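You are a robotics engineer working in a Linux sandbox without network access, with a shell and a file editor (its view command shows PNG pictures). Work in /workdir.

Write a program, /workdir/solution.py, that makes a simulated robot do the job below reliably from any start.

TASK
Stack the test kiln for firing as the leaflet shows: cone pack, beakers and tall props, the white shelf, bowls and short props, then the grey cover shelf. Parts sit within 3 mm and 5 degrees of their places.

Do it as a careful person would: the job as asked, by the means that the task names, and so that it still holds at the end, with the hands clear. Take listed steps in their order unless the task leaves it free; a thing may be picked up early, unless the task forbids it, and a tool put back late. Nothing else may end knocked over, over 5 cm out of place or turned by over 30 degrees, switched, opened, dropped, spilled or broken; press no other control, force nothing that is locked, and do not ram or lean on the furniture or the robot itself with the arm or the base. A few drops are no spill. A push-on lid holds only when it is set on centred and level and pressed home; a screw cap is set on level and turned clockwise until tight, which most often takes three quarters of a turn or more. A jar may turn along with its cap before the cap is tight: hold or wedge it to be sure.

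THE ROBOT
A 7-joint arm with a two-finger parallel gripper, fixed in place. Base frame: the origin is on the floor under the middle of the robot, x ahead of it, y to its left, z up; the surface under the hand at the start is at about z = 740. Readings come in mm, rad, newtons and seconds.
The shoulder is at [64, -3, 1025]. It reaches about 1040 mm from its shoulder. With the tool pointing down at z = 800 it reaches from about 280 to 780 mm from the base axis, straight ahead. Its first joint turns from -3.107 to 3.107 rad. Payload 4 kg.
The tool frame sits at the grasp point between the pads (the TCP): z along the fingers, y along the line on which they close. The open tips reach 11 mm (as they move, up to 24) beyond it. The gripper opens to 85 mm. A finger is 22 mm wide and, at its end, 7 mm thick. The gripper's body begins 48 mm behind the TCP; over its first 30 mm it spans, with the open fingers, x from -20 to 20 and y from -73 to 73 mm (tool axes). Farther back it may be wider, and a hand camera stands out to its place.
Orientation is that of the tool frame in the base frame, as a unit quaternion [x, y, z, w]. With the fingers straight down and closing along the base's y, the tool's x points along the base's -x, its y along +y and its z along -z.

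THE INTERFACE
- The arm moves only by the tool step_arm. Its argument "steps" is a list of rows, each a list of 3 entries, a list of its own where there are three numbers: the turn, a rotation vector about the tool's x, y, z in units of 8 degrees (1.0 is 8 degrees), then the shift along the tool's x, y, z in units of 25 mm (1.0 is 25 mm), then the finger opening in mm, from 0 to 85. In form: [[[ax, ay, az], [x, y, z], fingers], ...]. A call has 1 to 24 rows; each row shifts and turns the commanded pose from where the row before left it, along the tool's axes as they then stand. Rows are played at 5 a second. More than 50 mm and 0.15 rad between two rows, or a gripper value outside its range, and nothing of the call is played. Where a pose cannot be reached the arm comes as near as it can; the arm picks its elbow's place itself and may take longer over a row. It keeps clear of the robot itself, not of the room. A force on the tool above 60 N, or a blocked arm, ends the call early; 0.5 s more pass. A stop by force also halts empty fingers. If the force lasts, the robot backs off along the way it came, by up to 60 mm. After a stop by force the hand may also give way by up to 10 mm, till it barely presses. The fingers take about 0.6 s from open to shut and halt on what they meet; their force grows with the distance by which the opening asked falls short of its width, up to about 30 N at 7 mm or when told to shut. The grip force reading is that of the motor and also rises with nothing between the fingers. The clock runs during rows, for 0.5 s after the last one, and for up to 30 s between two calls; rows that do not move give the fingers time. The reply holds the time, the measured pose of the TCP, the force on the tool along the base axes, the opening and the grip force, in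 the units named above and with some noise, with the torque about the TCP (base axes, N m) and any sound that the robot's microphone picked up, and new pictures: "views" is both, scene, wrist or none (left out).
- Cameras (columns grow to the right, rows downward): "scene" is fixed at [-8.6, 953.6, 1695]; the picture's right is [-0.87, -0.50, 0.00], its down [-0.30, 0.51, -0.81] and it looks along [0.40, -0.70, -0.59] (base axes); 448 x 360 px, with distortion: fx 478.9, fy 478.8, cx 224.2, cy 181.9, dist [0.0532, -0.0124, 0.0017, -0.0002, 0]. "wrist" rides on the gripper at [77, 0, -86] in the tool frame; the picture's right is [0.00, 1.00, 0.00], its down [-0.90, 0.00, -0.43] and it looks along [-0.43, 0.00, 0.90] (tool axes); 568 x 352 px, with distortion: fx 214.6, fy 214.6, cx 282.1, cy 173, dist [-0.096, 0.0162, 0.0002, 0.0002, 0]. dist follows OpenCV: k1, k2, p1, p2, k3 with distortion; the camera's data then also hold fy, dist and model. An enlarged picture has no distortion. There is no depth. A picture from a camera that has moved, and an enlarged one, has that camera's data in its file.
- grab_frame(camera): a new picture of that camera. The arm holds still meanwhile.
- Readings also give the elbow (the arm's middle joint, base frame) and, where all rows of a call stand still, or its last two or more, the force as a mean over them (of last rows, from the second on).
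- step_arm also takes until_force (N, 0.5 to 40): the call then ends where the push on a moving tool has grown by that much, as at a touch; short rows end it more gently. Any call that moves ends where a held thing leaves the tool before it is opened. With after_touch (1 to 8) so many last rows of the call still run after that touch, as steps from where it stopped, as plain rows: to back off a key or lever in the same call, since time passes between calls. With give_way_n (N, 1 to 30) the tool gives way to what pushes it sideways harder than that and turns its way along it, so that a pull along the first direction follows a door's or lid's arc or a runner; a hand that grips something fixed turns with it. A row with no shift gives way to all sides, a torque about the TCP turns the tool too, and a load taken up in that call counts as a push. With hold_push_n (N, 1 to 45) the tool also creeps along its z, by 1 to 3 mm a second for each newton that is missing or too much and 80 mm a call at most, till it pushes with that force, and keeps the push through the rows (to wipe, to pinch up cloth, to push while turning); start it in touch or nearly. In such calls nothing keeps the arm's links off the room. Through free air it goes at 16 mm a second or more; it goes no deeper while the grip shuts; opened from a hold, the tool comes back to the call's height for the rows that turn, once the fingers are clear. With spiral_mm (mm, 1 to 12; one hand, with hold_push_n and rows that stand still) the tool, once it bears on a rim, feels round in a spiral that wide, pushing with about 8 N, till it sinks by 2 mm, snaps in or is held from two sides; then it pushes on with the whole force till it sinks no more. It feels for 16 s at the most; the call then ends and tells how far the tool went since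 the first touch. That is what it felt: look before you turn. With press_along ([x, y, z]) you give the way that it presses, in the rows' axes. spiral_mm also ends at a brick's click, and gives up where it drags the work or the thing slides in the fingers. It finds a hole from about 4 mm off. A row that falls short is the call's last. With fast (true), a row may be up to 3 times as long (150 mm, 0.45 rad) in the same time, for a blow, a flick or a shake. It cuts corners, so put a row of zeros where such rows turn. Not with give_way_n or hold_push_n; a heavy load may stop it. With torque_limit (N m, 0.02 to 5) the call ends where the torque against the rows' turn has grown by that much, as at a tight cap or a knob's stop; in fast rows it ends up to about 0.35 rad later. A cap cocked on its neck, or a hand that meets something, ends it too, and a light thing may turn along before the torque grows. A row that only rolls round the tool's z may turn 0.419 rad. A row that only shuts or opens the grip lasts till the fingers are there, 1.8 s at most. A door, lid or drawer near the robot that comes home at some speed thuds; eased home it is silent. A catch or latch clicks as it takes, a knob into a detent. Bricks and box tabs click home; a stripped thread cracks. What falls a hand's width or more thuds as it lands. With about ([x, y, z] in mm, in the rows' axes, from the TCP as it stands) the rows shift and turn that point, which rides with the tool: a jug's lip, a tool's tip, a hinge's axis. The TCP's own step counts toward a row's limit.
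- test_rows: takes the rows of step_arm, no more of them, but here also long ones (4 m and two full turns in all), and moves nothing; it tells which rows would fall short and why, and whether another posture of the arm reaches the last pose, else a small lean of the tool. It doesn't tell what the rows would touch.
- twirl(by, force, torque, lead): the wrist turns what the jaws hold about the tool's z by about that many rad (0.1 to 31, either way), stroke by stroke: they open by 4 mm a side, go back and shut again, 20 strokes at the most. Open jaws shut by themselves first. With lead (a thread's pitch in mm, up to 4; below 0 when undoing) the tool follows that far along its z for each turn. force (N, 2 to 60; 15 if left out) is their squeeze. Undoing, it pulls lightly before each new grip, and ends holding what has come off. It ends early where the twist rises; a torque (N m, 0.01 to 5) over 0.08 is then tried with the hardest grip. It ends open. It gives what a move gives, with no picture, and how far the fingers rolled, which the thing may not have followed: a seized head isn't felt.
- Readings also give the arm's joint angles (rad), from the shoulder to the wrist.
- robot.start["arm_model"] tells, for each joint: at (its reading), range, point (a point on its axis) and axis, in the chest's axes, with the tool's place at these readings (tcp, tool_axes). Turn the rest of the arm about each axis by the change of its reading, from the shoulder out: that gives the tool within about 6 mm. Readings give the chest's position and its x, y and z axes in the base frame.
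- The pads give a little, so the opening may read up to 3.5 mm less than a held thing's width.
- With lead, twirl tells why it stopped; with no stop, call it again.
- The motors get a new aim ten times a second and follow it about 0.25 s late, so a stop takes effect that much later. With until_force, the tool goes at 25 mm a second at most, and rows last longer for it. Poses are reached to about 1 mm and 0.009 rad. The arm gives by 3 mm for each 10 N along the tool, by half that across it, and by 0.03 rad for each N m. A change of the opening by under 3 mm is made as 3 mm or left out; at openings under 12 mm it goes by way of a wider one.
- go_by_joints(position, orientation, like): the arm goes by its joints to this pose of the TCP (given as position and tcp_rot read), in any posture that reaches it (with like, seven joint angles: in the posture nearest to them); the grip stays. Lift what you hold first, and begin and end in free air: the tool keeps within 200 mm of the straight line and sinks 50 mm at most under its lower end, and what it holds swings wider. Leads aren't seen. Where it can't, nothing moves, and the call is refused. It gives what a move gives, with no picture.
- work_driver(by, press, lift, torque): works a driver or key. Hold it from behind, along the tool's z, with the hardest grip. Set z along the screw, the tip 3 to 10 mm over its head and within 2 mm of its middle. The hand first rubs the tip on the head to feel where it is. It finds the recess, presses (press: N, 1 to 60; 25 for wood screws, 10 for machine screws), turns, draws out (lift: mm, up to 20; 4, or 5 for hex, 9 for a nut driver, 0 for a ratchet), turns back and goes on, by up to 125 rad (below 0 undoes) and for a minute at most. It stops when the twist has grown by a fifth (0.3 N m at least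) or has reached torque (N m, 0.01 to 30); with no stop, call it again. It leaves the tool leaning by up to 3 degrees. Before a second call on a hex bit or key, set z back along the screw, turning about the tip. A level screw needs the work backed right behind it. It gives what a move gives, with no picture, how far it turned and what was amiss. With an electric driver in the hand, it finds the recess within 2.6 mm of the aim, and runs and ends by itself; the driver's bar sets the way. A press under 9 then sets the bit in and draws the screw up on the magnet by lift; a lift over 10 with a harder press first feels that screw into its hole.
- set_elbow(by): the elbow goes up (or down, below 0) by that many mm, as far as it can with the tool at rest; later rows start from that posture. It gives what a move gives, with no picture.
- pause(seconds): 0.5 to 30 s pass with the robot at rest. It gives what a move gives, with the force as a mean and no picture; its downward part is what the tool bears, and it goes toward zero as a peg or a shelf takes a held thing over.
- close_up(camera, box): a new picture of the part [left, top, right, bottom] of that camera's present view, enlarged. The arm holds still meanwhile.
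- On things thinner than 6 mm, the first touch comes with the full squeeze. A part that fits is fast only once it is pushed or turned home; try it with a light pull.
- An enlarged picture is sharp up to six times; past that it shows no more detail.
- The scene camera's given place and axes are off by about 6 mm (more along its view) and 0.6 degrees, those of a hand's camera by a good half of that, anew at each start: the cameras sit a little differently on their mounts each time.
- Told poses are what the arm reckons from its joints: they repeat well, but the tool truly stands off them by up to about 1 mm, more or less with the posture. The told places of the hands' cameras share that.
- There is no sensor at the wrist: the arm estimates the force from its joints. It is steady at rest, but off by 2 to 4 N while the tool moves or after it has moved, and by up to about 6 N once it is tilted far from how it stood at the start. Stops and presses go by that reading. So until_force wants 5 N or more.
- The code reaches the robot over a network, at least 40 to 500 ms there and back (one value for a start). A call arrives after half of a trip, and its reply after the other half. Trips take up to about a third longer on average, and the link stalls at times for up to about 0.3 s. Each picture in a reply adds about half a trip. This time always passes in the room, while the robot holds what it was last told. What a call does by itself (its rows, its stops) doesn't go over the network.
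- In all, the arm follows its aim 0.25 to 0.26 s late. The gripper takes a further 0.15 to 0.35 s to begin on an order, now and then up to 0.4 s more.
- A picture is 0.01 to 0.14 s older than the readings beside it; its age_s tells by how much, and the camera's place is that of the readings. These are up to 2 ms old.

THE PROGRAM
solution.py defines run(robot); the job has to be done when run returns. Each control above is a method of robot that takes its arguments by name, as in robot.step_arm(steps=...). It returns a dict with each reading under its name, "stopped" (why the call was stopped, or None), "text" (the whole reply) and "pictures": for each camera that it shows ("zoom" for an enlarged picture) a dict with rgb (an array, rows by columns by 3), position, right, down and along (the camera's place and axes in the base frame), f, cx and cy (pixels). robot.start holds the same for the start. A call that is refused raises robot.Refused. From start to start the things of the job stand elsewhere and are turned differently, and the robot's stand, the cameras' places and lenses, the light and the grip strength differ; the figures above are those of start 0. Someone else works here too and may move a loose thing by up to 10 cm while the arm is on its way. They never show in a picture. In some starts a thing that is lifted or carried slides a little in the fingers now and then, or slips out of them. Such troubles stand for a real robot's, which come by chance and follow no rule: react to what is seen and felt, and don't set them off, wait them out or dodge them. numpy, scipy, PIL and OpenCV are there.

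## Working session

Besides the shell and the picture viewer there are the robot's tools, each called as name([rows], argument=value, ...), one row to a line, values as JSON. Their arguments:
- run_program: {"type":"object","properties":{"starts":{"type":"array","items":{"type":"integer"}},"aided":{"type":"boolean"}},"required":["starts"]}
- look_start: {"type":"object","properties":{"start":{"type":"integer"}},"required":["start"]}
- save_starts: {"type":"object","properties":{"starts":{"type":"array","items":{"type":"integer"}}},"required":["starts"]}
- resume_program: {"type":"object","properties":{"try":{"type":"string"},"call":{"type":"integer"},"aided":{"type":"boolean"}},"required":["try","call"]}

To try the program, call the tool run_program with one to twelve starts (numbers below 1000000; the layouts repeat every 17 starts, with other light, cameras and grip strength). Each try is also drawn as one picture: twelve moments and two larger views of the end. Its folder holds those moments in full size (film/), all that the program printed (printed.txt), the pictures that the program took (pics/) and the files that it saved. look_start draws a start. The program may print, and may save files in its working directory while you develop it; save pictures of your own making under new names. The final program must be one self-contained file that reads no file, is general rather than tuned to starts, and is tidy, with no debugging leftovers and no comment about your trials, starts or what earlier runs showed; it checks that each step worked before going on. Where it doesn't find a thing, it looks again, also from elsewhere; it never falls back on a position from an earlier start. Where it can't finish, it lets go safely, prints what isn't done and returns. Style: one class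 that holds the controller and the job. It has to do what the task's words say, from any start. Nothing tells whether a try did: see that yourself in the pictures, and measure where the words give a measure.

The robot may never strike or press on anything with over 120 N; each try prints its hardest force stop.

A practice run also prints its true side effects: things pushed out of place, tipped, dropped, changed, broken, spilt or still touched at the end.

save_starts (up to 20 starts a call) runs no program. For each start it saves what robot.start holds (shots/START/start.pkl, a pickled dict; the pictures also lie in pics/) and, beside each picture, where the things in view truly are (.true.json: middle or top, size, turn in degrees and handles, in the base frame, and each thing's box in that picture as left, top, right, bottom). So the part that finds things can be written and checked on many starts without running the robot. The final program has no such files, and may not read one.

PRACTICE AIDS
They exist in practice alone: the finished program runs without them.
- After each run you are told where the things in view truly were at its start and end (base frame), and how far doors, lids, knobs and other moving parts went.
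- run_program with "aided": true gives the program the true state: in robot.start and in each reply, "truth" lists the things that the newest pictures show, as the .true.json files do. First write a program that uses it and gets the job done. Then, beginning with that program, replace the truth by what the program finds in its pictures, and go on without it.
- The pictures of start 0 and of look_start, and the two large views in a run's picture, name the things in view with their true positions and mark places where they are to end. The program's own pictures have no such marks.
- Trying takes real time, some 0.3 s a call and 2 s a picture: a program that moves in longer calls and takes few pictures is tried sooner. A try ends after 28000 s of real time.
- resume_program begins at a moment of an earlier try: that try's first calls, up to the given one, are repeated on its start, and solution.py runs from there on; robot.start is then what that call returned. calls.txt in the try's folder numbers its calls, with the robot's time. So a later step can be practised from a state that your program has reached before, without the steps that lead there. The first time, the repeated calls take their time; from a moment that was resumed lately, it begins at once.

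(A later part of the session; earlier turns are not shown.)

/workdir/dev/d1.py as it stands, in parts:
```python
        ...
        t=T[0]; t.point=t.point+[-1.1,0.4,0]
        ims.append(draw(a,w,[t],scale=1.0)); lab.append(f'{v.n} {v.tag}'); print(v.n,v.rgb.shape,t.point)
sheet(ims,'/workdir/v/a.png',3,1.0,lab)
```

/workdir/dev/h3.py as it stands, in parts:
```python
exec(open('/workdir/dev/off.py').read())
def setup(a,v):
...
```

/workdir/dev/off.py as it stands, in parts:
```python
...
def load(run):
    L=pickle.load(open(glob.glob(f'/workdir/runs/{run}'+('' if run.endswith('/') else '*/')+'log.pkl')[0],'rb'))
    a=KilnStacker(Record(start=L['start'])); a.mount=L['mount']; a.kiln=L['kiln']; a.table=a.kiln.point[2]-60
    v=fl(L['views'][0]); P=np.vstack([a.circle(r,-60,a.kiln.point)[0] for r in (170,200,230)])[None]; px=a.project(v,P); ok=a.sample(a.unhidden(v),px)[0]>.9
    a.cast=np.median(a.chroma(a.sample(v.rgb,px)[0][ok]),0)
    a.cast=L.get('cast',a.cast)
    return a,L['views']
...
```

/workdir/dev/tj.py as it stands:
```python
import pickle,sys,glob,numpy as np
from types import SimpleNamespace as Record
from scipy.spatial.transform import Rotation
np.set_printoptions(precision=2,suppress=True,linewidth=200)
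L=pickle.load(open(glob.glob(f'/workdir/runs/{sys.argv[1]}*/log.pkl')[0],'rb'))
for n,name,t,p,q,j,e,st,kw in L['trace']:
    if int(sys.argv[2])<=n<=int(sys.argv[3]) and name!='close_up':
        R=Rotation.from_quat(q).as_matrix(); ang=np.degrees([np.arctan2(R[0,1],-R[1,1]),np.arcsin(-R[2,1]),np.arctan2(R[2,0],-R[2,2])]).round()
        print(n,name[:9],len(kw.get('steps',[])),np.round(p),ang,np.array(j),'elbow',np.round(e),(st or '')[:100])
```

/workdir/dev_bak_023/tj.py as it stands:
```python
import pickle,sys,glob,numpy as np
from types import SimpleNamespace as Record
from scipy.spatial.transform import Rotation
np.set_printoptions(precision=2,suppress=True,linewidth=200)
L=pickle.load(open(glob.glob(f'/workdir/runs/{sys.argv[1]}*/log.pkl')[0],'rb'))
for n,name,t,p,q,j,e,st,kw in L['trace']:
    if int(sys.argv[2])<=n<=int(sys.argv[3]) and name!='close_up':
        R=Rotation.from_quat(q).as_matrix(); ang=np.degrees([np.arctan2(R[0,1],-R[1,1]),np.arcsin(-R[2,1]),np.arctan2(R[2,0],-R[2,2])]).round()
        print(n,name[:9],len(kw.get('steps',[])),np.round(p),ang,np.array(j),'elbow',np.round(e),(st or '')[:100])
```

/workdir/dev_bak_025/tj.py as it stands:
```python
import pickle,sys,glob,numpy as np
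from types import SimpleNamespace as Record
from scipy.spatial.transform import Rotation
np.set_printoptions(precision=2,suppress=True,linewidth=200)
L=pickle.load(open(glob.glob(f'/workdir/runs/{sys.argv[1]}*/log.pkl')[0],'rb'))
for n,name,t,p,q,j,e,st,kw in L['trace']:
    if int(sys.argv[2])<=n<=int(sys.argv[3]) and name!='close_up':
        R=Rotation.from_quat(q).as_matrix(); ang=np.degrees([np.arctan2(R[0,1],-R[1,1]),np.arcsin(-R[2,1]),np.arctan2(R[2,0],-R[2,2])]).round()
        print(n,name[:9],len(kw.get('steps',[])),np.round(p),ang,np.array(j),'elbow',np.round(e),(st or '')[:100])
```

View /workdir/runs/027_start90/film.png

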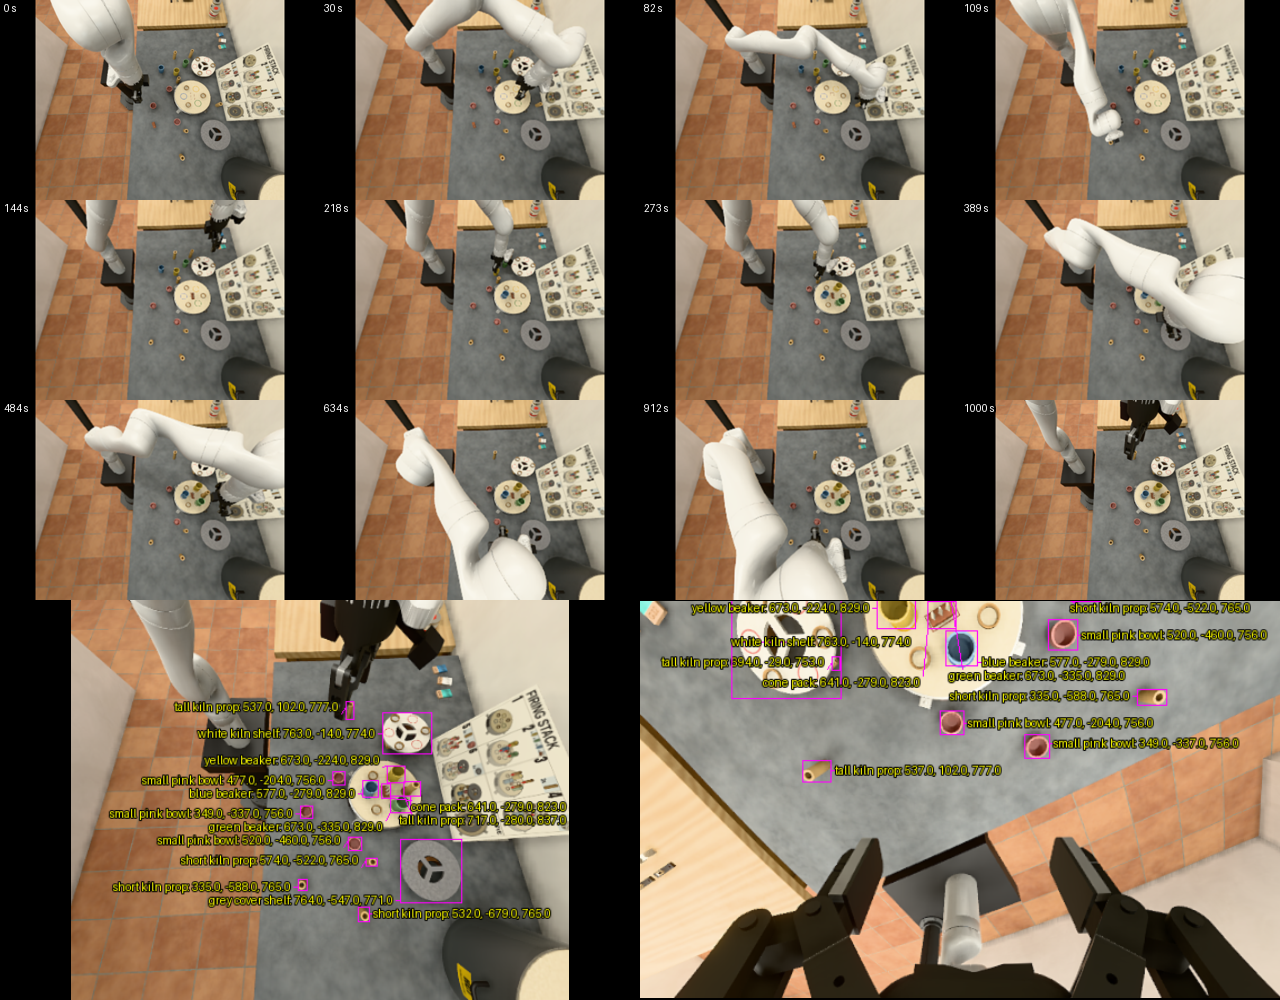

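```bash
cd /workdir; grep "admit.*shelf" runs/027_start90/log.txt | cut -c1-140 | head -50; echo; for f in runs/01[5-9]*/log.txt runs/02*/log.txt; do awk -v f=$(basename $(dirname $f)) '/CARRY/{k=($0~/shelf/); c=$4" "$0; sub(/.*CARRY /,"",c); sub(/ tilt.*/,"",c)} k&&/ shut /{s=$0; sub(/.*shut /,"",s); print f, c, s}' $f; done | awk '{l=$0; sub(/.*hand \[/,"",l); sub(/\].*/,"",l); n=split(l,a," "); if (a[3]>24) print}' | cut -c1-150
```

```text
  66 admit False grey shelf [ 764.6 -544.7  770. ] tilt 0 yaw 0 like 0.97/2.8
  66 admit False grey shelf [762.4 -15.5 770. ] tilt 0 yaw -0 like 0.94/3.7
  66 admit False grey shelf [ 765.  -545.4  768.9] tilt 0 yaw -0 like 0.97/2.7
  66 admit False grey shelf [762.4 -15.9 770.7] tilt 0 yaw -0 like 0.95/3.7
  83 admit False grey shelf [ 764.9 -545.   770. ] tilt 0 yaw 0 like 0.95/1.6
  83 admit False grey shelf [762.9 -15.1 770. ] tilt 0 yaw 0 like 0.95/3.0
  83 admit False grey shelf [ 765.  -545.5  768.8] tilt 0 yaw 0 like 0.95/1.8
  83 admit False grey shelf [762.7 -15.4 769.9] tilt 1 yaw 1 like 0.94/3.0
  96 admit False grey shelf [ 765.  -544.7  770. ] tilt 0 yaw 117 like 0.96/2.7
  96 admit False grey shelf [762.5 -15.4 770. ] tilt 0 yaw -1 like 0.94/3.8
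  96 admit False grey shelf [ 765.  -545.5  768.9] tilt 0 yaw -0 like 0.97/2.6
  96 admit False grey shelf [762.4 -15.9 770.9] tilt 0 yaw -0 like 0.94/3.7
  114 admit False grey shelf [ 765.  -544.6  770. ] tilt 0 yaw 0 like 0.95/1.9
  114 admit False grey shelf [762.8 -15.  770. ] tilt 0 yaw 0 like 0.95/3.0
  114 admit False grey shelf [ 765.1 -545.3  768.8] tilt 0 yaw 0 like 0.96/1.8
  114 admit False grey shelf [762.7 -15.2 770. ] tilt 1 yaw 1 like 0.95/3.0
  153 admit True grey shelf [ 764.1 -546.9  770. ] tilt 0 yaw 2 like 0.95/3.5
  153 admit False grey shelf [762.6 -15.6 770. ] tilt 0 yaw -0 like 0.94/3.7
  153 admit False grey shelf [ 764.2 -547.4  768.7] tilt 0 yaw 2 like 0.97/2.7
  153 admit False grey shelf [762.4 -15.9 770.7] tilt 0 yaw -0 like 0.94/3.7
  170 admit False grey shelf [762.6 -14.9 770. ] tilt 0 yaw 0 like 0.95/3.0
  170 admit False grey shelf [ 764.2 -546.8  770. ] tilt 0 yaw 1 like 0.96/1.8
  170 admit False grey shelf [762.6 -15.1 769.7] tilt 1 yaw 0 like 0.95/3.0
  170 admit False grey shelf [ 764.3 -547.4  769. ] tilt 0 yaw 1 like 0.95/1.8
  183 admit False grey shelf [ 763.8 -546.8  770. ] tilt 0 yaw 1 like 0.96/2.8
  183 admit False grey shelf [762.5 -15.4 770. ] tilt 0 yaw -0 like 0.94/3.8
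  183 admit False grey shelf [ 764.2 -547.4  768.9] tilt 0 yaw 2 like 0.97/2.6
  183 admit False grey shelf [762.4 -16.  770.9] tilt 0 yaw -0 like 0.94/3.8
  200 admit False grey shelf [762.7 -14.9 770. ] tilt 0 yaw 0 like 0.95/3.0
  200 admit False grey shelf [ 764.  -546.7  770. ] tilt 0 yaw 1 like 0.94/2.0
  200 admit False grey shelf [762.7 -15.2 769.7] tilt 1 yaw 0 like 0.95/3.0
  200 admit False grey shelf [ 764.2 -547.5  768.6] tilt 0 yaw 1 like 0.95/1.8

015_start13 white shelf [760.1 397.1 769.9] w=16.0 hand [ 4.2 -0.2 24.8] F=[-1.1, 0.3, 1.6]
015_start22 grey shelf [ 764.4 -543.5  770.3] w=16.0 hand [-60.3  -0.1  34.9] F=[-0.1, -1.3, 2.7]
015_start25 white shelf [ 641.8 -179.7  873.7] w=15.9 hand [-0.6  0.  30.1] F=[0.4, 2.9, 2.9]
015_start7 grey shelf [ 735.6 -455.5  770.3] w=16.0 hand [-8.3 -0.2 27.4] F=[0.1, 0.5, 0.7]
016_start36 white shelf [755.5 390.6 770.8] w=16.0 hand [ 1.4  0.  25.2] F=[1.0, -0.4, -0.7]
016_start39 grey shelf [ 764.8 -545.7  771.1] w=15.9 hand [-60.   -0.   34.8] F=[0.7, 2.9, 1.3]
016_start41 grey shelf [ 734.2 -454.4  770. ] w=16.1 hand [-8.4 -0.1 27.6] F=[1.5, 1.6, 0.4]
016_start45 grey shelf [ 741.3 -430.6  771. ] w=15.8 hand [-5.1  0.2 25.4] F=[0.0, 0.6, 0.8]
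017_start47 white shelf [759.1 397.4 770.1] w=16.0 hand [ 4.   0.  25.1] F=[-1.2, -1.5, 0.9]
017_start53 white shelf [755.1 387.8 770.6] w=16.1 hand [ 1.1 -0.  25.1] F=[0.4, 1.4, -1.0]
018_start56 grey shelf [ 765.3 -543.9  769.5] w=16.1 hand [-60.6   0.1  35.2] F=[-0.8, 1.3, 2.1]
018_start58 grey shelf [ 732.5 -453.1  770.6] w=16.1 hand [-9.3 -0.2 27.2] F=[-0.5, -1.4, 3.4]
018_start62 grey shelf [ 740.9 -429.2  769.6] w=16.0 hand [-5.4  0.2 25.4] F=[-0.2, -0.3, -0.9]
018_start64 white shelf [760.2 395.6 770.2] w=16.0 hand [ 4.3 -0.1 25. ] F=[1.8, 0.3, 1.1]
018_start66 grey shelf [ 756.5 -396.9  770.5] w=15.9 hand [-4.9 -0.2 24.7] F=[-1.0, -1.4, 2.4]
023_start79 grey shelf [ 739.9 -428.9  769.5] w=15.9 hand [-5.4  0.1 24.9] F=[-1.7, -2.4, 3.6]
023_start81 white shelf [759.7 398.8 770.6] w=15.8 hand [ 4.1 -0.2 24.8] F=[-0.8, -0.1, 3.7]
023_start83 grey shelf [ 756.3 -396.3  769.7] w=16.0 hand [-4.8 -0.1 25. ] F=[-1.9, 1.1, 0.3]
023_start87 white shelf [753.2 390.6 770.2] w=16.1 hand [ 1.6 -0.  25. ] F=[0.4, -0.3, -0.9]
026_start100 grey shelf [ 756.4 -395.5  769.7] w=15.8 hand [-5.2 -0.  25. ] F=[-2.2, 0.4, 1.9]
026_start92 grey shelf [ 736.3 -456.3  770.8] w=16.0 hand [-8.9 -0.2 27.6] F=[-1.9, -0.5, 1.6]
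026_start96 grey shelf [ 739.5 -428.7  770.1] w=15.8 hand [-6.3 -0.3 24.8] F=[1.4, -1.7, 2.2]
026_start98 white shelf [759.3 396.9 770.7] w=16.0 hand [ 4.1 -0.2 24.8] F=[-1.6, -0.2, 0.6]
027_start90 grey shelf [ 764.9 -545.   770. ] w=15.6 hand [-60.2  -0.1  35.4] F=[-3.2, -0.5, 4.1]
```

```bash
cd /workdir; python3 dev/tj.py 027_start90 115 126 | cut -c1-220; grep -n "CALL 12[0-4]" runs/027_start90/log.txt | cut -c1-400; python3 - <<'E'
exec(open('/workdir/dev/off.py').read())
a,V=load('027_start90/')
W=[v for v in V if 115<v.n<130]
ims=[]
for v in W[:6]:
    i=cv2.resize(v.rgb[...,::-1],(480,300)).copy(); cv2.putText(i,f'{v.n} {v.tag}',(4,14),0,.5,(255,255,255),1); ims.append(i)
while len(ims)%3: ims.append(ims[0]*0)
cv2.imwrite('v/a.png',np.vstack([np.hstack(ims[k:k+3]) for k in range(0,len(ims),3)]))
E
```

```text
115 step_arm 13 [ 751. -519.  815.] [-60.   0.  35.] [-0.53  1.26  0.08  0.58  0.3   0.78 -0.68] elbow [ 404. -206. 1152.] 
116 step_arm 3 [ 751. -519.  814.] [-60.  -0.  35.] [-0.53  1.26  0.08  0.58  0.3   0.78 -0.68] elbow [ 404. -206. 1152.] 
119 step_arm 8 [ 749. -520.  791.] [-60.  -0.  35.] [-0.53  1.29  0.09  0.6   0.3   0.73 -0.69] elbow [ 407. -207. 1142.] 
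120 step_arm 3 [ 749. -522.  796.] [-60.  -0.  35.] [-0.53  1.28  0.1   0.6   0.3   0.74 -0.69] elbow [ 407. -207. 1144.] stopped in row 2: the force on the tool passed its limit at 77 N (the readings are from after the 
121 step_arm 6 [ 749. -519.  812.] [-60.  -0.  35.] [-0.53  1.26  0.09  0.59  0.3   0.77 -0.68] elbow [ 404. -206. 1152.] 
122 step_arm 24 [741.  -2. 870.] [-30.   0.  35.] [ 0.29  0.78  0.22  1.51  0.55  0.44 -1.14] elbow [ 345.   79. 1324.] 
123 step_arm 4 [740.  -3. 825.] [-30.   0.  35.] [ 0.32  0.85  0.27  1.53  0.56  0.35 -1.2 ] elbow [ 364.   94. 1300.] 
126 step_arm 9 [741.  -3. 805.] [-30.   0.  36.] [ 0.34  0.89  0.31  1.55  0.56  0.28 -1.23] elbow [ 372.  105. 1287.] stopped in row 8: the force on the tool changed by as much as was asked; the commanded pose now lies
166:   CALL 120 step_arm 779.6 stopped in row 2: the force on the tool passed its limit at 77 N (the readings are from af [] [749.3, -522.1, 795.8] [-0.525, 1.283, 0.096, 0.599, 0.304, 0.738, -0.695] 15.6 [-3.2, -0.5, 4.1]
```

View /workdir/v/a.png

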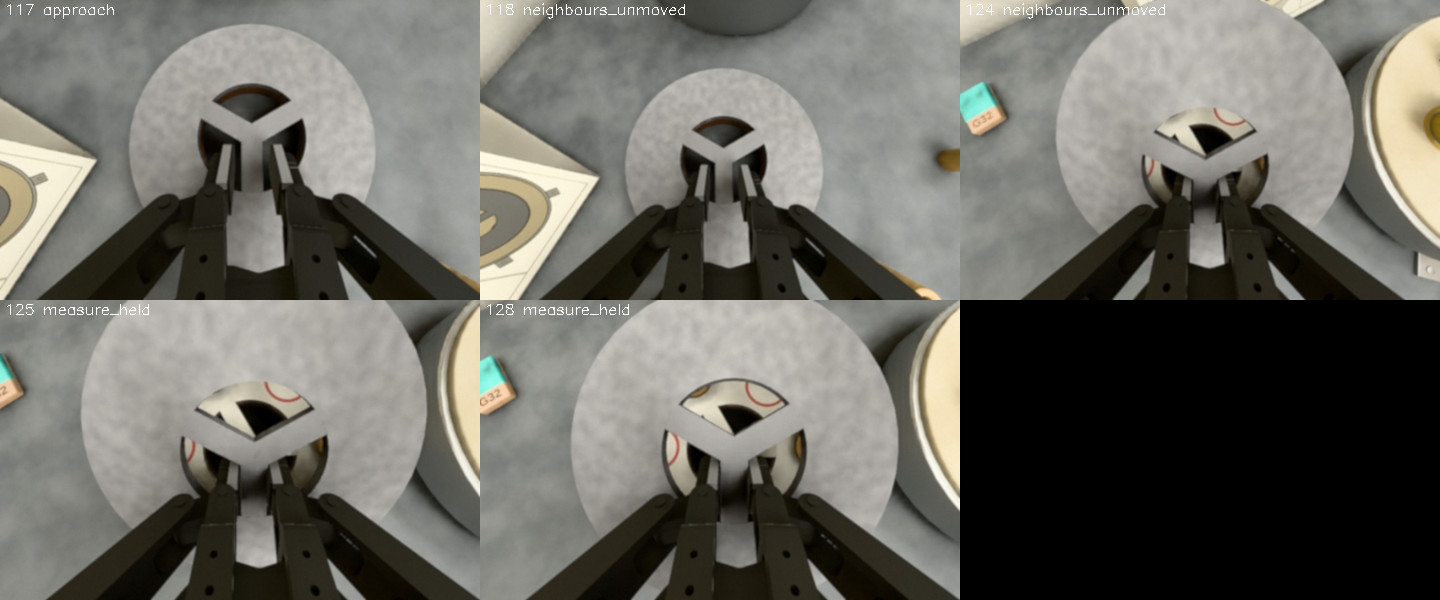

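```bash
cd /workdir; ls; ls dev runs; wc -l dev/core.py dev/see.py dev/job.py; cat dev/core.py
```

```text
clean_019.py
dev
dev_bak_015b
dev_bak_018
dev_bak_023
dev_bak_025
pics
runs
sheet.py
shots
solution.py
start0
v
dev:
aid.py
all.py
arm.py
base.py
build.sh
c1.py
c2.py
c3.py
c4.py
c5.py
core.py
d1.py
d10.py
d2.py
d3.py
d4.py
d5.py
d6.py
d7.py
d8.py
d9.py
drop.py
e1.py
e2.py
e3.py
e4.py
e5.py
e6.py
e7.py
ev.py
f1.py
fb.py
fe.py
feas.py
g1.py
g10.py
g2.py
g3.py
g4.py
g5.py
g6.py
g7.py
g8.py
g9.py
h1.py
h2.py
h3.py
job.py
lv.py
m1.py
m2.py
m3.py
meas.py
mkres.py
off.py
reg.py
see.py
spy.py
start67.pkl
tj.py
tl.py
tr.py
x1.py
x5.npy

runs:
002_start1
003_start0
004_start0
005_start0
006_start0
007_start5
008_start5
009_start5
010_start0
011_start16
012_start1
012_start13
012_start16
012_start2
012_start3
012_start7
013_start0
014_start0
014_start1
015_start13
015_start16
015_start21
015_start22
015_start23
015_start25
015_start26
015_start27
015_start28
015_start29
015_start31
015_start7
016_start34
016_start35
016_start36
016_start37
016_start38
016_start39
016_start40
016_start41
016_start42
016_start43
016_start44
016_start45
017_start46
017_start47
017_start48
017_start49
017_start50
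017_start51
017_start52
017_start53
017_start54
017_start55
017_start56
017_start57
018_start49
018_start52
018_start56
018_start58
018_start59
018_start60
018_start61
018_start62
018_start63
018_start64
018_start65
018_start66
019_start67
019_start68
019_start69
019_start70
019_start71
019_start72
019_start73
019_start74
019_start75
019_start76
019_start77
019_start78
020_start67
020_start74
021_start67
022_start67
023_start67
023_start79
023_start80
023_start81
023_start82
023_start83
023_start84
023_start85
023_start86
023_start87
023_start88
023_start89
024_start80
025_start80
026_start100
026_start101
026_start90
026_start91
026_start92
026_start93
026_start94
026_start95
026_start96
026_start97
026_start98
026_start99
027_start90
  584 dev/core.py
  378 dev/see.py
  581 dev/job.py
 1543 total
"""Stacks the test kiln for firing. Lengths are in mm, angles in rad."""
from types import SimpleNamespace as Record

import cv2
import numpy as np
from scipy.ndimage import gaussian_filter1d
from scipy.optimize import least_squares
from scipy.spatial.transform import Rotation

DEG = np.pi / 180
UP = np.array([0.0, 0.0, 1.0])
FINGERS_DOWN = np.diag([1.0, -1.0, -1.0])
THIRDS = np.array([0, 120, 240]) * DEG

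TABLE_Z = 740.0
TABLE_FRONT, TABLE_BACK, TABLE_HALF = 440.0, 270.0, 685.0
KILN_HEIGHT, KILN_RADIUS = 60.0, 131.0
COLLAR_CIRCLE, COLLAR_RADIUS, COLLAR_HEIGHT = 76.0, 18.5, 7.0
BEAKER_CIRCLE, BOWL_CIRCLE = 64.0, 68.6
BEAKER_RING = 22.4
BEAKER_PLACES = {"blue beaker": 180 * DEG, "yellow beaker": 60 * DEG, "green beaker": -60 * DEG}
SHELF_HOLE, SPOKE_WIDTH, REST_HEIGHT, REST_RADIUS = 42.2, 16.0, 30.0, 60.0
PACK_SIZE, PACK_EDGE = np.array([44.0, 20.0, 13.3]), 3.2
CONE_PLACES, CONE_PROFILE = (-13, 0, 13), [(5.1, 13.3), (1.5, 45.8)]
LEAFLET_FOOT, LEAFLET_SLANT, LEAFLET_SPAN = 225.0, 33 * DEG, 280.0
# Upright cylinders (x, y, top, radius) in the kiln's frame: its body, collars and feet, its hood and the hood's handle.
FIXTURES = np.array([(0, 0, 0, KILN_RADIUS)]
                    + [(COLLAR_CIRCLE * np.cos(a), COLLAR_CIRCLE * np.sin(a), COLLAR_HEIGHT, COLLAR_RADIUS)
                       for a in THIRDS]
                    + [(x, y, 6 - KILN_HEIGHT, 18) for x in (-105, 105) for y in (-105, 105)]
                    + [(260, -540, 192, 141)] + [(107, y, 120, 22) for y in (-570, -550, -530, -510)])

# A profile is a list of (radius, height); a fallen part lies on one of its stretches.
# A colour is a range of hue in degrees and a least saturation.
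BEAKER = dict(shape="round", height=58.0, radius=23.0, hold=13.0, lies_on=[1],
              profile=[(18, 0), (20.8, 11), (23, 58), (19.2, 58)])
PROP = dict(shape="round", radius=13.0, hold=14.0, lies_on=[1], colour=(60, 82, 0.2))
SHELF = dict(shape="shelf", height=9.0, radius=95.0, colour=None)
KINDS = {
    "cone pack": Record(shape="pack", height=46.0, radius=24.0, colour=(43, 70, 0.2)),
    "blue beaker": Record(colour=(195, 255, 0.1), **BEAKER),
    "yellow beaker": Record(colour=(76, 100, 0.2), **BEAKER),
    "green beaker": Record(colour=(105, 180, 0.07), **BEAKER),
    "tall prop": Record(height=74.0, profile=[(7.3, 1.8), (13, 0.8), (13, 72.6), (7.3, 72.2)], **PROP),
    "white shelf": Record(**SHELF),
    "bowl": Record(shape="round", height=32.0, radius=23.0, hold=10.0, lies_on=[1, 0], colour=(15, 55, 0.17),
                   profile=[(15.1, 0), (21.9, 11.6), (23, 32), (19.3, 32)]),
    "short prop": Record(height=50.0, profile=[(7.3, 1.8), (13, 0.8), (13, 48.6), (7.3, 48.2)], **PROP),
    "grey shelf": Record(**SHELF),
}
PARTS = (["cone pack", *BEAKER_PLACES] + ["tall prop"] * 3 + ["white shelf"]
         + ["bowl"] * 3 + ["short prop"] * 3 + ["grey shelf"])
GOOD_FIT, FAIR_FIT, SURE_FIT = 0.6, 0.7, 0.87
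# Rounds of camera places over the table, in the kiln's frame: (x, y) and the height.
SURVEYS = [([(-110, -300), (-110, 0), (-110, 280), (110, 230), (110, 0), (110, -270)], 330),
           ([(40, -470), (-200, -440), (-220, -150), (-220, 150),
             (-200, 440), (40, 450), (150, 130), (150, -130)], 300)]


class KilnStacker:
    """Controller and job.

    A hand pose is (x, y, z, yaw, roll, lean): the hand camera stands out toward yaw, and lean swings the
    fingertips toward that side. A thing (a part that has been seen) and a place each have a kind, a point
    (the middle of the underside) and a turn (a rotation matrix) in the base frame.
    """

    def __init__(self, robot):
        self.robot = robot
        self.reading = robot.start
        self.opening = 85.0
        self.begun = False
        self.held = None
        self.things = []
        self.refuted = []
        self.looked_under = []
        self.rests = []
        self.places = []
        self.kiln = None
        self.table = TABLE_Z
        self.mount = np.zeros(6)
        self.cast = np.zeros(2)
        self.models = {name: self.edge_model(kind) for name, kind in KINDS.items()}
        self.grips = {(name, turning): self.ways_to_hold(name, turning) for name in KINDS for turning in (False, True)}
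        model = robot.start["arm_model"]
        joints = np.array(model["point"])
        self.shoulder = np.array([*joints[0, :2], joints[1, 2]]) + robot.start["chest position"]
        self.upper_arm = np.linalg.norm(joints[3] - joints[1])
        self.forearm = np.linalg.norm(joints[5] - joints[3])
        self.hand_length = np.linalg.norm(model["tcp"] - joints[5])
        self.lens = robot.start["pictures"]["wrist"]
        turn = self.measured_turn()
        self.eye = (self.lens["position"] - np.array(self.reading["position"])) @ turn
        self.eye_axes = self.picture_axes(self.lens) @ turn

    # ---- geometry ----

    @staticmethod
    def wrap(angle):
        return (angle + np.pi) % (2 * np.pi) - np.pi

    @staticmethod
    def apart(one, other):
        """The level distance between points."""
        return np.linalg.norm(np.asarray(one)[..., :2] - np.asarray(other)[..., :2], axis=-1)

    @staticmethod
    def heading(angle):
        return np.stack([np.cos(angle), np.sin(angle), np.zeros_like(angle)], -1)

    @staticmethod
    def spin(angle):
        return Rotation.from_rotvec(angle * UP).as_matrix()

    @staticmethod
    def turn_of(pose):
        return Rotation.from_euler("ZXY", np.asarray(pose)[..., 3:] * [1, 1, -1]).as_matrix() @ FINGERS_DOWN

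    @staticmethod
    def in_base(frame, points):
        """Points given in the frame of a thing or a place, in the base frame."""
        return points[..., :3] @ frame.turn.T + frame.point

    def azimuth(self, point):
        return np.arctan2(point[..., 1] - self.shoulder[1], point[..., 0] - self.shoulder[0])

    def pose_of(self, point, turn):
        outward = self.azimuth(point)
        yaw = outward + self.wrap(np.arctan2(turn[..., 0, 1], -turn[..., 1, 1]) - outward)
        roll, lean = np.arcsin(np.clip(-turn[..., 2, 1], -1, 1)), np.arctan2(turn[..., 2, 0], -turn[..., 2, 2])
        return np.concatenate([point, np.stack([yaw, roll, lean], -1)], -1)

    def measured_turn(self):
        return Rotation.from_quat(self.reading["tcp_rot"]).as_matrix()

    def pose(self):
        return self.pose_of(np.array(self.reading["position"]), self.measured_turn())

    @staticmethod
    def raised(pose, by):
        return pose + np.array([0, 0, by, 0, 0, 0])

    # ---- what the arm reaches and what the hand would touch ----

    def wrist(self, poses):
        return poses[..., :3] - self.hand_length * self.turn_of(poses)[..., 2] - self.shoulder

    def stretch(self, load):
        """The least and the greatest distance from shoulder to wrist; a shelf is too heavy for a straight arm."""
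        heavy = load is not None and KINDS[load.kind].shape == "shelf"
        return 275.0, self.upper_arm + self.forearm - (27 if heavy else 7)

    def reachable(self, poses, load=None):
        """Whether the arm takes these poses with its elbow up and its joints off their stops."""
        turn, wrist = self.turn_of(poses), self.wrist(poses)
        least, most = self.stretch(load)
        span = np.linalg.norm(wrist, axis=-1)
        outward = self.heading(np.arctan2(wrist[..., 1], wrist[..., 0]))
        dip = np.arccos(np.clip((span**2 + self.forearm**2 - self.upper_arm**2) / (2 * span * self.forearm), -1, 1))
        pitch = (np.arcsin(wrist[..., 2] / span) - dip)[..., None]
        forearm = np.cos(pitch) * outward + np.sin(pitch) * UP
        bend = np.arccos(np.clip((forearm * turn[..., 2]).sum(-1), -1, 1))
        hinge = np.cross(forearm, turn[..., 2]) / np.maximum(np.sin(bend), 1e-6)[..., None]
        return ((span > least - 1) & (span < most + 1) & (bend > 0.3) & (bend < 1.95)
                & ((hinge * np.cross(UP, outward)).sum(-1) > -0.2)
                & ((hinge * turn[..., 1]).sum(-1) < 0.87))

    def within_reach(self, poses):
        """The poses, shifted level toward or away from the shoulder as far as the arm's length demands."""
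        wrist = self.wrist(poses)
        flat = np.linalg.norm(wrist[..., :2], axis=-1)
        spans = self.stretch(self.held and self.held.thing)
        low, high = (np.sqrt(np.maximum(span**2 - wrist[..., 2] ** 2, 0)) for span in spans)
        poses = poses.copy()
        poses[..., :2] += wrist[..., :2] * (np.clip(flat, low, high) / flat - 1)[..., None]
        return poses

    @staticmethod
    def tip(opening):
        """How far the fingertips reach beyond the TCP: they swing on links of 57.5 mm."""
        return np.sqrt(57.5**2 - (opening / 2 - 5.7) ** 2) - 33.0

    def hand_shape(self, opening):
        """Balls (x, y, z, radius) in the tool frame that cover the hand and the wrist."""
        tip, gap = self.tip(opening), opening / 2
        half = [(x, gap + y, tip - back, 0) for back in (0, 9, 18, 27, 36)
                for x, y in ((-11, 0), (11, 0), (-11, 7.5), (11, 7.5),
                             (-7, 7.5 + back / 4.5), (0, 7.5 + back / 4.5), (7, 7.5 + back / 4.5))]
        half += [(x, gap + y, tip - back, 8) for x in (-12, 0, 12) for y, back in ((8, 45), (17, 47), (25, 51))]
        half += [(x, y, z, 10) for x in (-7, 7)
                 for y, z in np.linspace((gap + 25, tip - 51), (50 + gap / 3, -88), 4)[1:]]
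        half += [(x, y, -58, 10) for x in (-10, 10) for y in (8, 24)]
        half += [(-48, 11, z, 18) for z in (-92, -115)] + [(62, y, -155, 28) for y in (10, 28)]
        half = np.array(half, float)
        middle = [(0, 0, -100, 40), (83, 0, -98, 25), (58, 0, -115, 18)]
        middle += [(0, 0, z, 49) for z in (-140, -180, -220, -260, -310)]
        return np.vstack([half, half * [1, -1, 1, 1], middle])

    def outline(self, thing):
        """Balls (x, y, z, radius) in the thing's own frame that cover it."""
        kind = KINDS[thing.kind]
        if kind.shape == "pack":
            return np.array([(x, 0, 6, 13) for x in (-13, 0, 13)]
                            + [(x, 0, z, 5) for x in (-13, 0, 13) for z in (22, 32, 42)], float)
        if kind.shape == "shelf":
            rim = self.heading(np.arange(0, 360, 10) * DEG)
            return np.vstack([np.column_stack([rim * r + UP, np.full(len(rim), 8)]) for r in (88, 62, 35)])
        rim = self.heading(np.arange(0, 360, 30) * DEG) * (kind.radius - 3)
        return np.vstack([np.column_stack([rim + z * UP, np.full(len(rim), 3)])
                          for z in np.linspace(3, kind.height - 3, 4)])

    def obstacles(self, without=None):
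        """Upright cylinders (x, y, top, radius, bottom) for all that stands on the table."""
        if self.kiln is None:
            return np.array([[0.0, 0.0, self.table, 0.0, 0.0]])
        posts = [(*self.in_base(self.kiln, post), post[3], 0) for post in FIXTURES]
        posts += [(*rest, 0) for rest in self.rests]
        posts += [post for thing in self.things if thing is not without for post in self.cylinders(thing)]
        return np.array(posts)

    def cylinders(self, thing):
        kind = KINDS[thing.kind]
        if kind.shape == "pack" or not self.upright(thing):
            balls = self.outline(thing)
            middles = self.in_base(thing, balls)
            return [(x, y, z + radius, radius, z - radius) for (x, y, z), radius in zip(middles, balls[:, 3])]
        top = thing.point[2] + kind.height
        collars = self.in_base(thing, COLLAR_CIRCLE * self.heading(THIRDS))
        return [(*thing.point[:2], top, kind.radius, thing.point[2])] + [
            (x, y, top + COLLAR_HEIGHT, COLLAR_RADIUS, top) for x, y, _ in collars if thing.kind == "white shelf"]

    def carried(self, poses, balls):
        return np.einsum("nij,kj->nki", self.turn_of(poses), balls[:, :3]) + poses[:, None, :3]

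    def lowest(self, poses, balls):
        return (self.carried(poses, balls)[..., 2] - balls[:, 3]).min(1)

    def clearance(self, poses, balls, without=None, ground=-np.inf):
        """For each pose, the least distance from the balls that ride on the tool to all that rises above the ground."""
        posts = self.obstacles(without).astype(np.float32)
        points = self.carried(poses, balls)
        x, y, z = np.moveaxis(points.astype(np.float32), -1, 0)
        gap = np.full_like(z, 1e3)
        if self.kiln is not None:
            behind = (points - self.kiln.point) @ self.kiln.turn
            board = (LEAFLET_FOOT - behind[..., 0]) * np.cos(LEAFLET_SLANT) + (z - self.table) * np.sin(LEAFLET_SLANT)
            gap = np.maximum(board, abs(behind[..., 1]) - LEAFLET_SPAN)
        for px, py, top, radius, _ in posts[posts[:, 2] > ground + 2.5]:
            beside, above = np.hypot(x - px, y - py) - radius, z - top
            distance = np.where((beside > 0) & (above > 0), np.hypot(beside, above), np.maximum(beside, above))
            gap = np.minimum(gap, distance)
        return (gap - balls[:, 3]).min(1)

    def moving_shape(self):
        balls = self.hand_shape(self.opening if self.held is None else self.held.width)
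        if self.held is None:
< truncated lines 452-509 >
...ween[:, 5] > 0)] -= 3 * DEG * lean
        self.note('sweep', across, np.linspace(start, goal, 30)) #DEV
        return across

    def route(self, goal):
        """A path to the goal: up, round the shoulder at the lowest height that clears everything, and down."""
        start, balls = self.pose(), self.moving_shape()
        without = self.held and self.held.thing
        across = self.sweep(start, goal)
        slope = across[:, 2].copy()
        ceiling = np.full(len(across), self.table + KINDS["tall prop"].height)
        for thing in self.on_kiln():
            over = self.apart(across, self.kiln.point) < KILN_RADIUS + 40
            ceiling = np.maximum(ceiling, self.span(thing)[1] * over * (thing is not without))
        for height in np.arange(slope.min(), slope.max() + 400, 10):
            across[:, 2] = np.maximum(slope, height)
            poses = self.within_reach(across)
            if ((self.lowest(poses, balls) - ceiling).min() > 12
                    and self.clearance(poses, balls, without).min() > (27 if self.held else 18)):
                break
        up, down = np.linspace(start, across[0], 8), np.linspace(across[-1], goal, 8)
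        path = self.within_reach(np.vstack([up, across, down]))
        path[0], path[-1] = start, goal
        return path

    def travel(self, goal):
        """Goes to the goal over all that stands in the way; tells whether the hand got there."""
        for attempt in range(3):
            if self.held and not self.holds():
                return False
            joints = self.reading["joint angles"]
            if attempt == 2 or (joints[5] < -0.5 and not self.held):
                self.unfold()
            elif abs(joints[2]) > 0.8:
                self.reading = self.robot.set_elbow(by=300)
            arrived = self.play(self.pace(self.route(goal), 32.0 if self.held else 44.0))
            if arrived and self.near(self.pose(), goal, 10, 0.08):
                return not self.held or self.holds()
        return False

    def near(self, pose, other, shift, turn):
        return np.linalg.norm(pose[:3] - other[:3]) < shift and np.linalg.norm(self.wrap(pose[3:] - other[3:])) < turn

    def descend(self, goal, height):
        """Lines up at this height over the goal and goes down to it, or until the hand meets something."""
        path = np.array([self.pose(), self.raised(goal, height), goal])
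        return self.play(self.pace(path, 5.0), until_force=12) and self.settle(goal)

    def rise(self, by, step=10.0):
        return self.straight(self.within_reach(self.raised(self.pose(), by)), step)

    def holds(self):
        return self.reading["width"] > self.held.width - 6

    def fingers(self, opening):
        self.opening = opening
        self.reading = self.robot.step_arm(steps=[[[0, 0, 0], [0, 0, 0], float(opening)]] * 3)

    def unfold(self):
        """Takes the arm, high over the table, to its plain posture: elbow up, wrist bent down, camera outward."""
        outward = float(np.clip(self.azimuth(self.pose()), -0.5, 0.5))
        self.rise(max(0, self.table + 400 - self.pose()[2]), 40)
        for reach, height, lean in ((460, 440, 0), (570, 400, 50), (570, 410, 45), (480, 500, 25)):
            x, y, _ = self.shoulder + reach * self.heading(outward)
            goal = np.array([x, y, self.table + height, outward, 0, lean * DEG])
            orientation = Rotation.from_matrix(self.turn_of(goal)).as_quat()
            try:
                self.reading = self.robot.go_by_joints(position=goal[:3].tolist(), orientation=orientation.tolist(),
                                                       like=[outward, 0.3, 0.0, 1.2, 0.0, 1.6, 0.0])
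                return
            except self.robot.Refused:
                self.straight(goal, until_force=20)

    # ---- the hand camera ----

    @staticmethod
    def picture_axes(picture):
        left, _, right = np.linalg.svd([picture["right"], picture["down"], picture["along"]])
        return left @ right

    def eye_pose(self, eye, yaw, lean, roll=0.0):
        """The hand pose that puts the camera at eye."""
        pose = np.array([*eye, yaw, roll, lean])
        pose[:3] -= self.turn_of(pose) @ self.eye
        return self.within_reach(pose)

    def look(self, points=None):
        """A picture from where the hand stands, enlarged on these points if there are any."""
        height, width = self.lens["rgb"].shape[:2]
        box = [0, 0, width, height]
        if points is not None:
            local = ((points - self.reading["position"]) @ self.measured_turn() - self.eye) @ self.eye_axes.T
            flat = local[:, :2] / np.maximum(local[:, 2:], 20)
            flat /= 1 - self.lens["dist"][0] * (flat**2).sum(1, keepdims=True)
            pixels = flat * self.lens["f"] + [self.lens["cx"], self.lens["cy"]]
            low = np.clip(pixels.min(0) - 6, 0, [width - 60, height - 40])
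            box = [*low, *np.clip(pixels.max(0) + 6, low + [60, 40], [width, height])]
        reply = self.robot.close_up(camera="wrist", box=[int(edge) for edge in box])
        picture = reply["pictures"]["zoom"]
        axes = self.picture_axes(picture)
        turn = axes.T @ self.eye_axes
        return self.develop(Record(rgb=picture["rgb"].astype(np.float32), eye=np.array(picture["position"]), axes=axes,
                                   f=picture["f"], middle=np.array([picture["cx"], picture["cy"]]) - 0.5,
                                   tcp=np.array(self.reading["position"]), turn=turn, width=self.reading["width"]))

    def camera(self, view, mount=None):
        """Where the camera truly stood, and its axes."""
        mount = self.mount if mount is None else mount
        return view.eye + mount[:3] @ view.axes, Rotation.from_rotvec(mount[3:]).as_matrix() @ view.axes

    def project(self, view, points, mount=None):
        eye, axes = self.camera(view, mount)
        local = (points - eye) @ axes.T
        return local[..., :2] / np.maximum(local[..., 2:], 1) * view.f + view.middle

    @staticmethod
    def sample(image, pixels, outside=0.0):
        grid = pixels.astype(np.float32).reshape(-1, pixels.shape[-2], 2)
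        values = cv2.remap(image, grid[..., 0], grid[..., 1], cv2.INTER_LINEAR, borderValue=(outside,) * 4)
        return values.reshape(pixels.shape[:-1] + image.shape[2:])

    def visible(self, view, image, points):
        """The image's values at those of the points that the hand does not hide."""
        pixels = self.project(view, points)
        return self.sample(image, pixels)[self.sample(view.clear, pixels) > 0.9]

    @staticmethod
    def blank(image, pixels):
        """Sets the image to zero within the hull of these pixels."""
        cv2.fillConvexPoly(image, cv2.convexHull(np.clip(pixels, -9000, 9000).astype(np.int32)), 0)

    def unhidden(self, view):
        """1 where the hand does not hide the picture."""
        mask = np.ones(view.rgb.shape[:2], np.float32)
        tip, gap = self.tip(view.width), view.width / 2
        blocks = [[(x, y, z) for x in (-24, 24) for y in (-80, 80) for z in (-46, -60)]]
        for side in (-1, 1):
            blocks.append([(x, side * (gap + y), tip + z) for x in (-12.5, 12.5)
                           for y, z in ((-1.5, 1.5), (9, 1.5), (17, -38), (-1.5, -38))])
            blocks.append([(x, side * (gap + y), tip + z) for x in (-21, 21)
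                           for y, z in ((0, -36), (30, -38), (38, -75), (-gap / 2, -75))])
        for block in blocks:
            self.blank(mask, self.project(view, np.array(block) @ view.turn.T + view.tcp))
        return mask

    @staticmethod
    def grid(corner, size, z, cell):
        """Points on the level plane at z; rows run along x and columns along y."""
        x, y = np.meshgrid(*(corner[i] + np.arange(0, size[i], cell) for i in (0, 1)), indexing="ij")
        return np.stack([x, y, np.full_like(x, z)], -1)

    def floor_plan(self, view, image, corner, size, z, cell):
        """The image as it falls on the level plane at z."""
        return self.sample(image, self.project(view, self.grid(corner, size, z, cell)))

    @staticmethod
    def ring_mean(plan, inner, outer, cell):
        """At each cell, the mean of the plan between two radii."""
        reach = int(np.ceil(outer / cell)) + 1
        radius = np.hypot(*np.mgrid[-reach:reach + 1, -reach:reach + 1]) * cell
        kernel = np.clip(np.minimum(radius - inner, outer - radius) / cell + 0.5, 0, 1).astype(np.float32)
        return cv2.filter2D(plan, -1, kernel / kernel.sum(), borderType=cv2.BORDER_CONSTANT)

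    def circle(self, radius, z=0.0, centre=(0, 0, 0), count=48):
        """Points on a level circle and the outward directions there."""
        outward = self.heading(np.arange(count) * 2 * np.pi / count)
        return centre + outward * radius + z * UP, outward

    # ---- the kiln ----

    def find_kiln(self, view):
        """The kiln floor, roughly: a pale, warm disc with a blue, a yellow and a green ring."""
        corner, size, cell = np.array([250.0, -900.0]), (800, 1800), 4.0
        floor = self.table + KILN_HEIGHT
        plan = self.floor_plan(view, view.rgb * view.clear[..., None], corner, size, floor, cell)
        pale = plan[..., :2].mean(-1) / np.median(plan[plan.min(-1) > 0])
        pale = np.clip((pale - 1.15) / 0.25, 0, 1).astype(np.float32)
        score = (np.minimum(self.ring_mean(pale, -9, 45, cell), self.ring_mean(pale, 98, 122, cell))
                 - self.ring_mean(pale, 136, 160, cell))
        if score.max() < 0.5:
            return None
        return np.array([*(corner + cell * np.array(np.unravel_index(score.argmax(), score.shape))), floor])

    def orient_kiln(self, view, centre):
        """The floor's pose from its three painted rings."""
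        cell, corner = 1.0, centre[:2] - 130
        plan = np.log(self.floor_plan(view, view.rgb, corner, (260, 260), centre[2], cell) + 8)
        tints = {"blue beaker": plan[..., 2] - plan[..., 0], "green beaker": plan[..., 1] - plan[..., 0],
                 "yellow beaker": plan[..., 0] - plan[..., 2]}
        scores = {}
        for name, tint in tints.items():
            beside = np.maximum(self.ring_mean(tint, 14, 18, cell), self.ring_mean(tint, 27, 31, cell))
            scores[name] = cv2.dilate(self.ring_mean(tint, 20.5, 24.5, cell) - beside, np.ones((3, 3)))
        yaws = np.arange(0, 360, 1.5) * DEG
        shifts = np.mgrid[-24:25, -24:25].reshape(2, -1).T
        total = []
        for name, bearing in BEAKER_PLACES.items():
            cells = np.rint(130 + shifts + BEAKER_CIRCLE * self.heading(yaws + bearing)[:, None, :2]).astype(int)
            total.append(np.sqrt(np.maximum(scores[name][cells[..., 0], cells[..., 1]], 0)))
        total = np.mean(total, 0) + np.min(total, 0)
        yaw, shift = np.unravel_index(total.argmax(), total.shape)
        if total.max() < 0.4:
            return None
        return Record(point=centre + [*shifts[shift], 0], turn=self.spin(yaws[yaw]))

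    def painted_rings(self, view, reach):
        """Points of the kiln's painted rings: in the kiln's frame, the way across there, and the pixels."""
        rings = [self.circle(BEAKER_RING, 0, self.heading(a) * BEAKER_CIRCLE) for a in BEAKER_PLACES.values()]
        points, across = (np.vstack(part) for part in zip(*rings))
        offsets = np.arange(-reach, reach + 0.1, 0.2)
        pixels = self.project(view, self.in_base(self.kiln, points[:, None] + offsets[:, None] * across[:, None]))
        colours = self.sample(view.rgb, pixels)
        paint = np.linalg.norm(colours - np.median(colours, 1, keepdims=True), axis=-1)
        weights = np.maximum(paint - paint.max(1, keepdims=True) / 2, 0)
        good = ((self.sample(view.clear, pixels).min(1) > 0.9) & (paint.max(1) > 20)
                & ((weights > 0).sum(1) < 26))
        found = (weights[good, :, None] * pixels[good]).sum(1) / weights[good].sum(1)[:, None]
        return points[good], across[good], found

    def calibrate(self, views):
        """Fits the kiln's pose and the way the camera sits on its mount to the painted rings in all views."""
        values = np.array([*self.mount, *self.kiln.point, Rotation.from_matrix(self.kiln.turn).as_rotvec()[2]])
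        for reach in (12, 9, 6, 6):
            marks = [self.painted_rings(view, reach) for view in views]
            if sum(len(mark[0]) > 40 for mark in marks) < 3:
                return False

            def misfit(x):
                errors = [x[:3] / 25, x[3:6] * 25, [(x[8] - TABLE_Z - KILN_HEIGHT) / 25]]
                for view, (points, across, pixels) in zip(views, marks):
                    eye, axes = self.camera(view, x[:6])
                    rays = np.column_stack([(pixels - view.middle) / view.f, np.ones(len(pixels))]) @ axes
                    seen = (eye + rays * ((x[8] - eye[2]) / rays[:, 2:]) - x[6:9]) @ self.spin(x[9])
                    errors.append((np.linalg.norm(seen - points + BEAKER_RING * across, axis=1) - BEAKER_RING) / 3)
                return np.concatenate(errors)

            fit = least_squares(misfit, values, loss="soft_l1", f_scale=0.15, x_scale="jac")
            values = fit.x
            self.mount = values[:6]
            self.kiln = Record(point=values[6:9], turn=self.spin(values[9]))
        self.table = values[8] - KILN_HEIGHT
        return 3 * np.median(abs(fit.fun)) < 0.5

    def measure_kiln(self):
        """Finds the kiln, calibrates the camera on it and takes the colour cast from the grey table round it."""
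        for side in (0, -250, 250, -450, 450):
            eye = np.array([self.shoulder[0] + 520, self.pose()[1] * 0.5 + side, self.table + 560])
            self.travel(self.eye_pose(eye, 0.0, 18 * DEG))
            overview = self.look()
            centre = self.find_kiln(overview)
            if centre is None:
                continue
            rim = self.circle(110, 0, centre)[0]
            views = []
            outward = self.azimuth(centre)
            for shift, height, yaw, lean in ((0, 250, 0, 22), (130, 270, 0, 15), (-130, 270, 0, 15), (0, 240, -95, 8),
                                             (0, 210, 0, 0), (0, 240, 95, 8), (0, 200, 0, 38)):
                yaw, lean = outward + yaw * DEG, lean * DEG
                slant = np.tan(21 * DEG - lean) * self.heading(yaw)
                eye = centre + height * (UP + slant) + shift * self.heading(outward + np.pi / 2)
                self.travel(self.eye_pose(eye, yaw, lean))
                views.append(self.look(rim))
            self.kiln = self.orient_kiln(views[0], centre)
            if self.kiln is not None and self.calibrate(views):
                table = np.vstack([self.circle(radius, -KILN_HEIGHT, centre)[0] for radius in (170, 200, 230)])
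                self.cast = np.median(self.chroma(self.visible(overview, overview.rgb, table)), 0)
                return True
            self.kiln, self.mount, self.table = None, np.zeros(6), TABLE_Z
        return False

    #SEE
```

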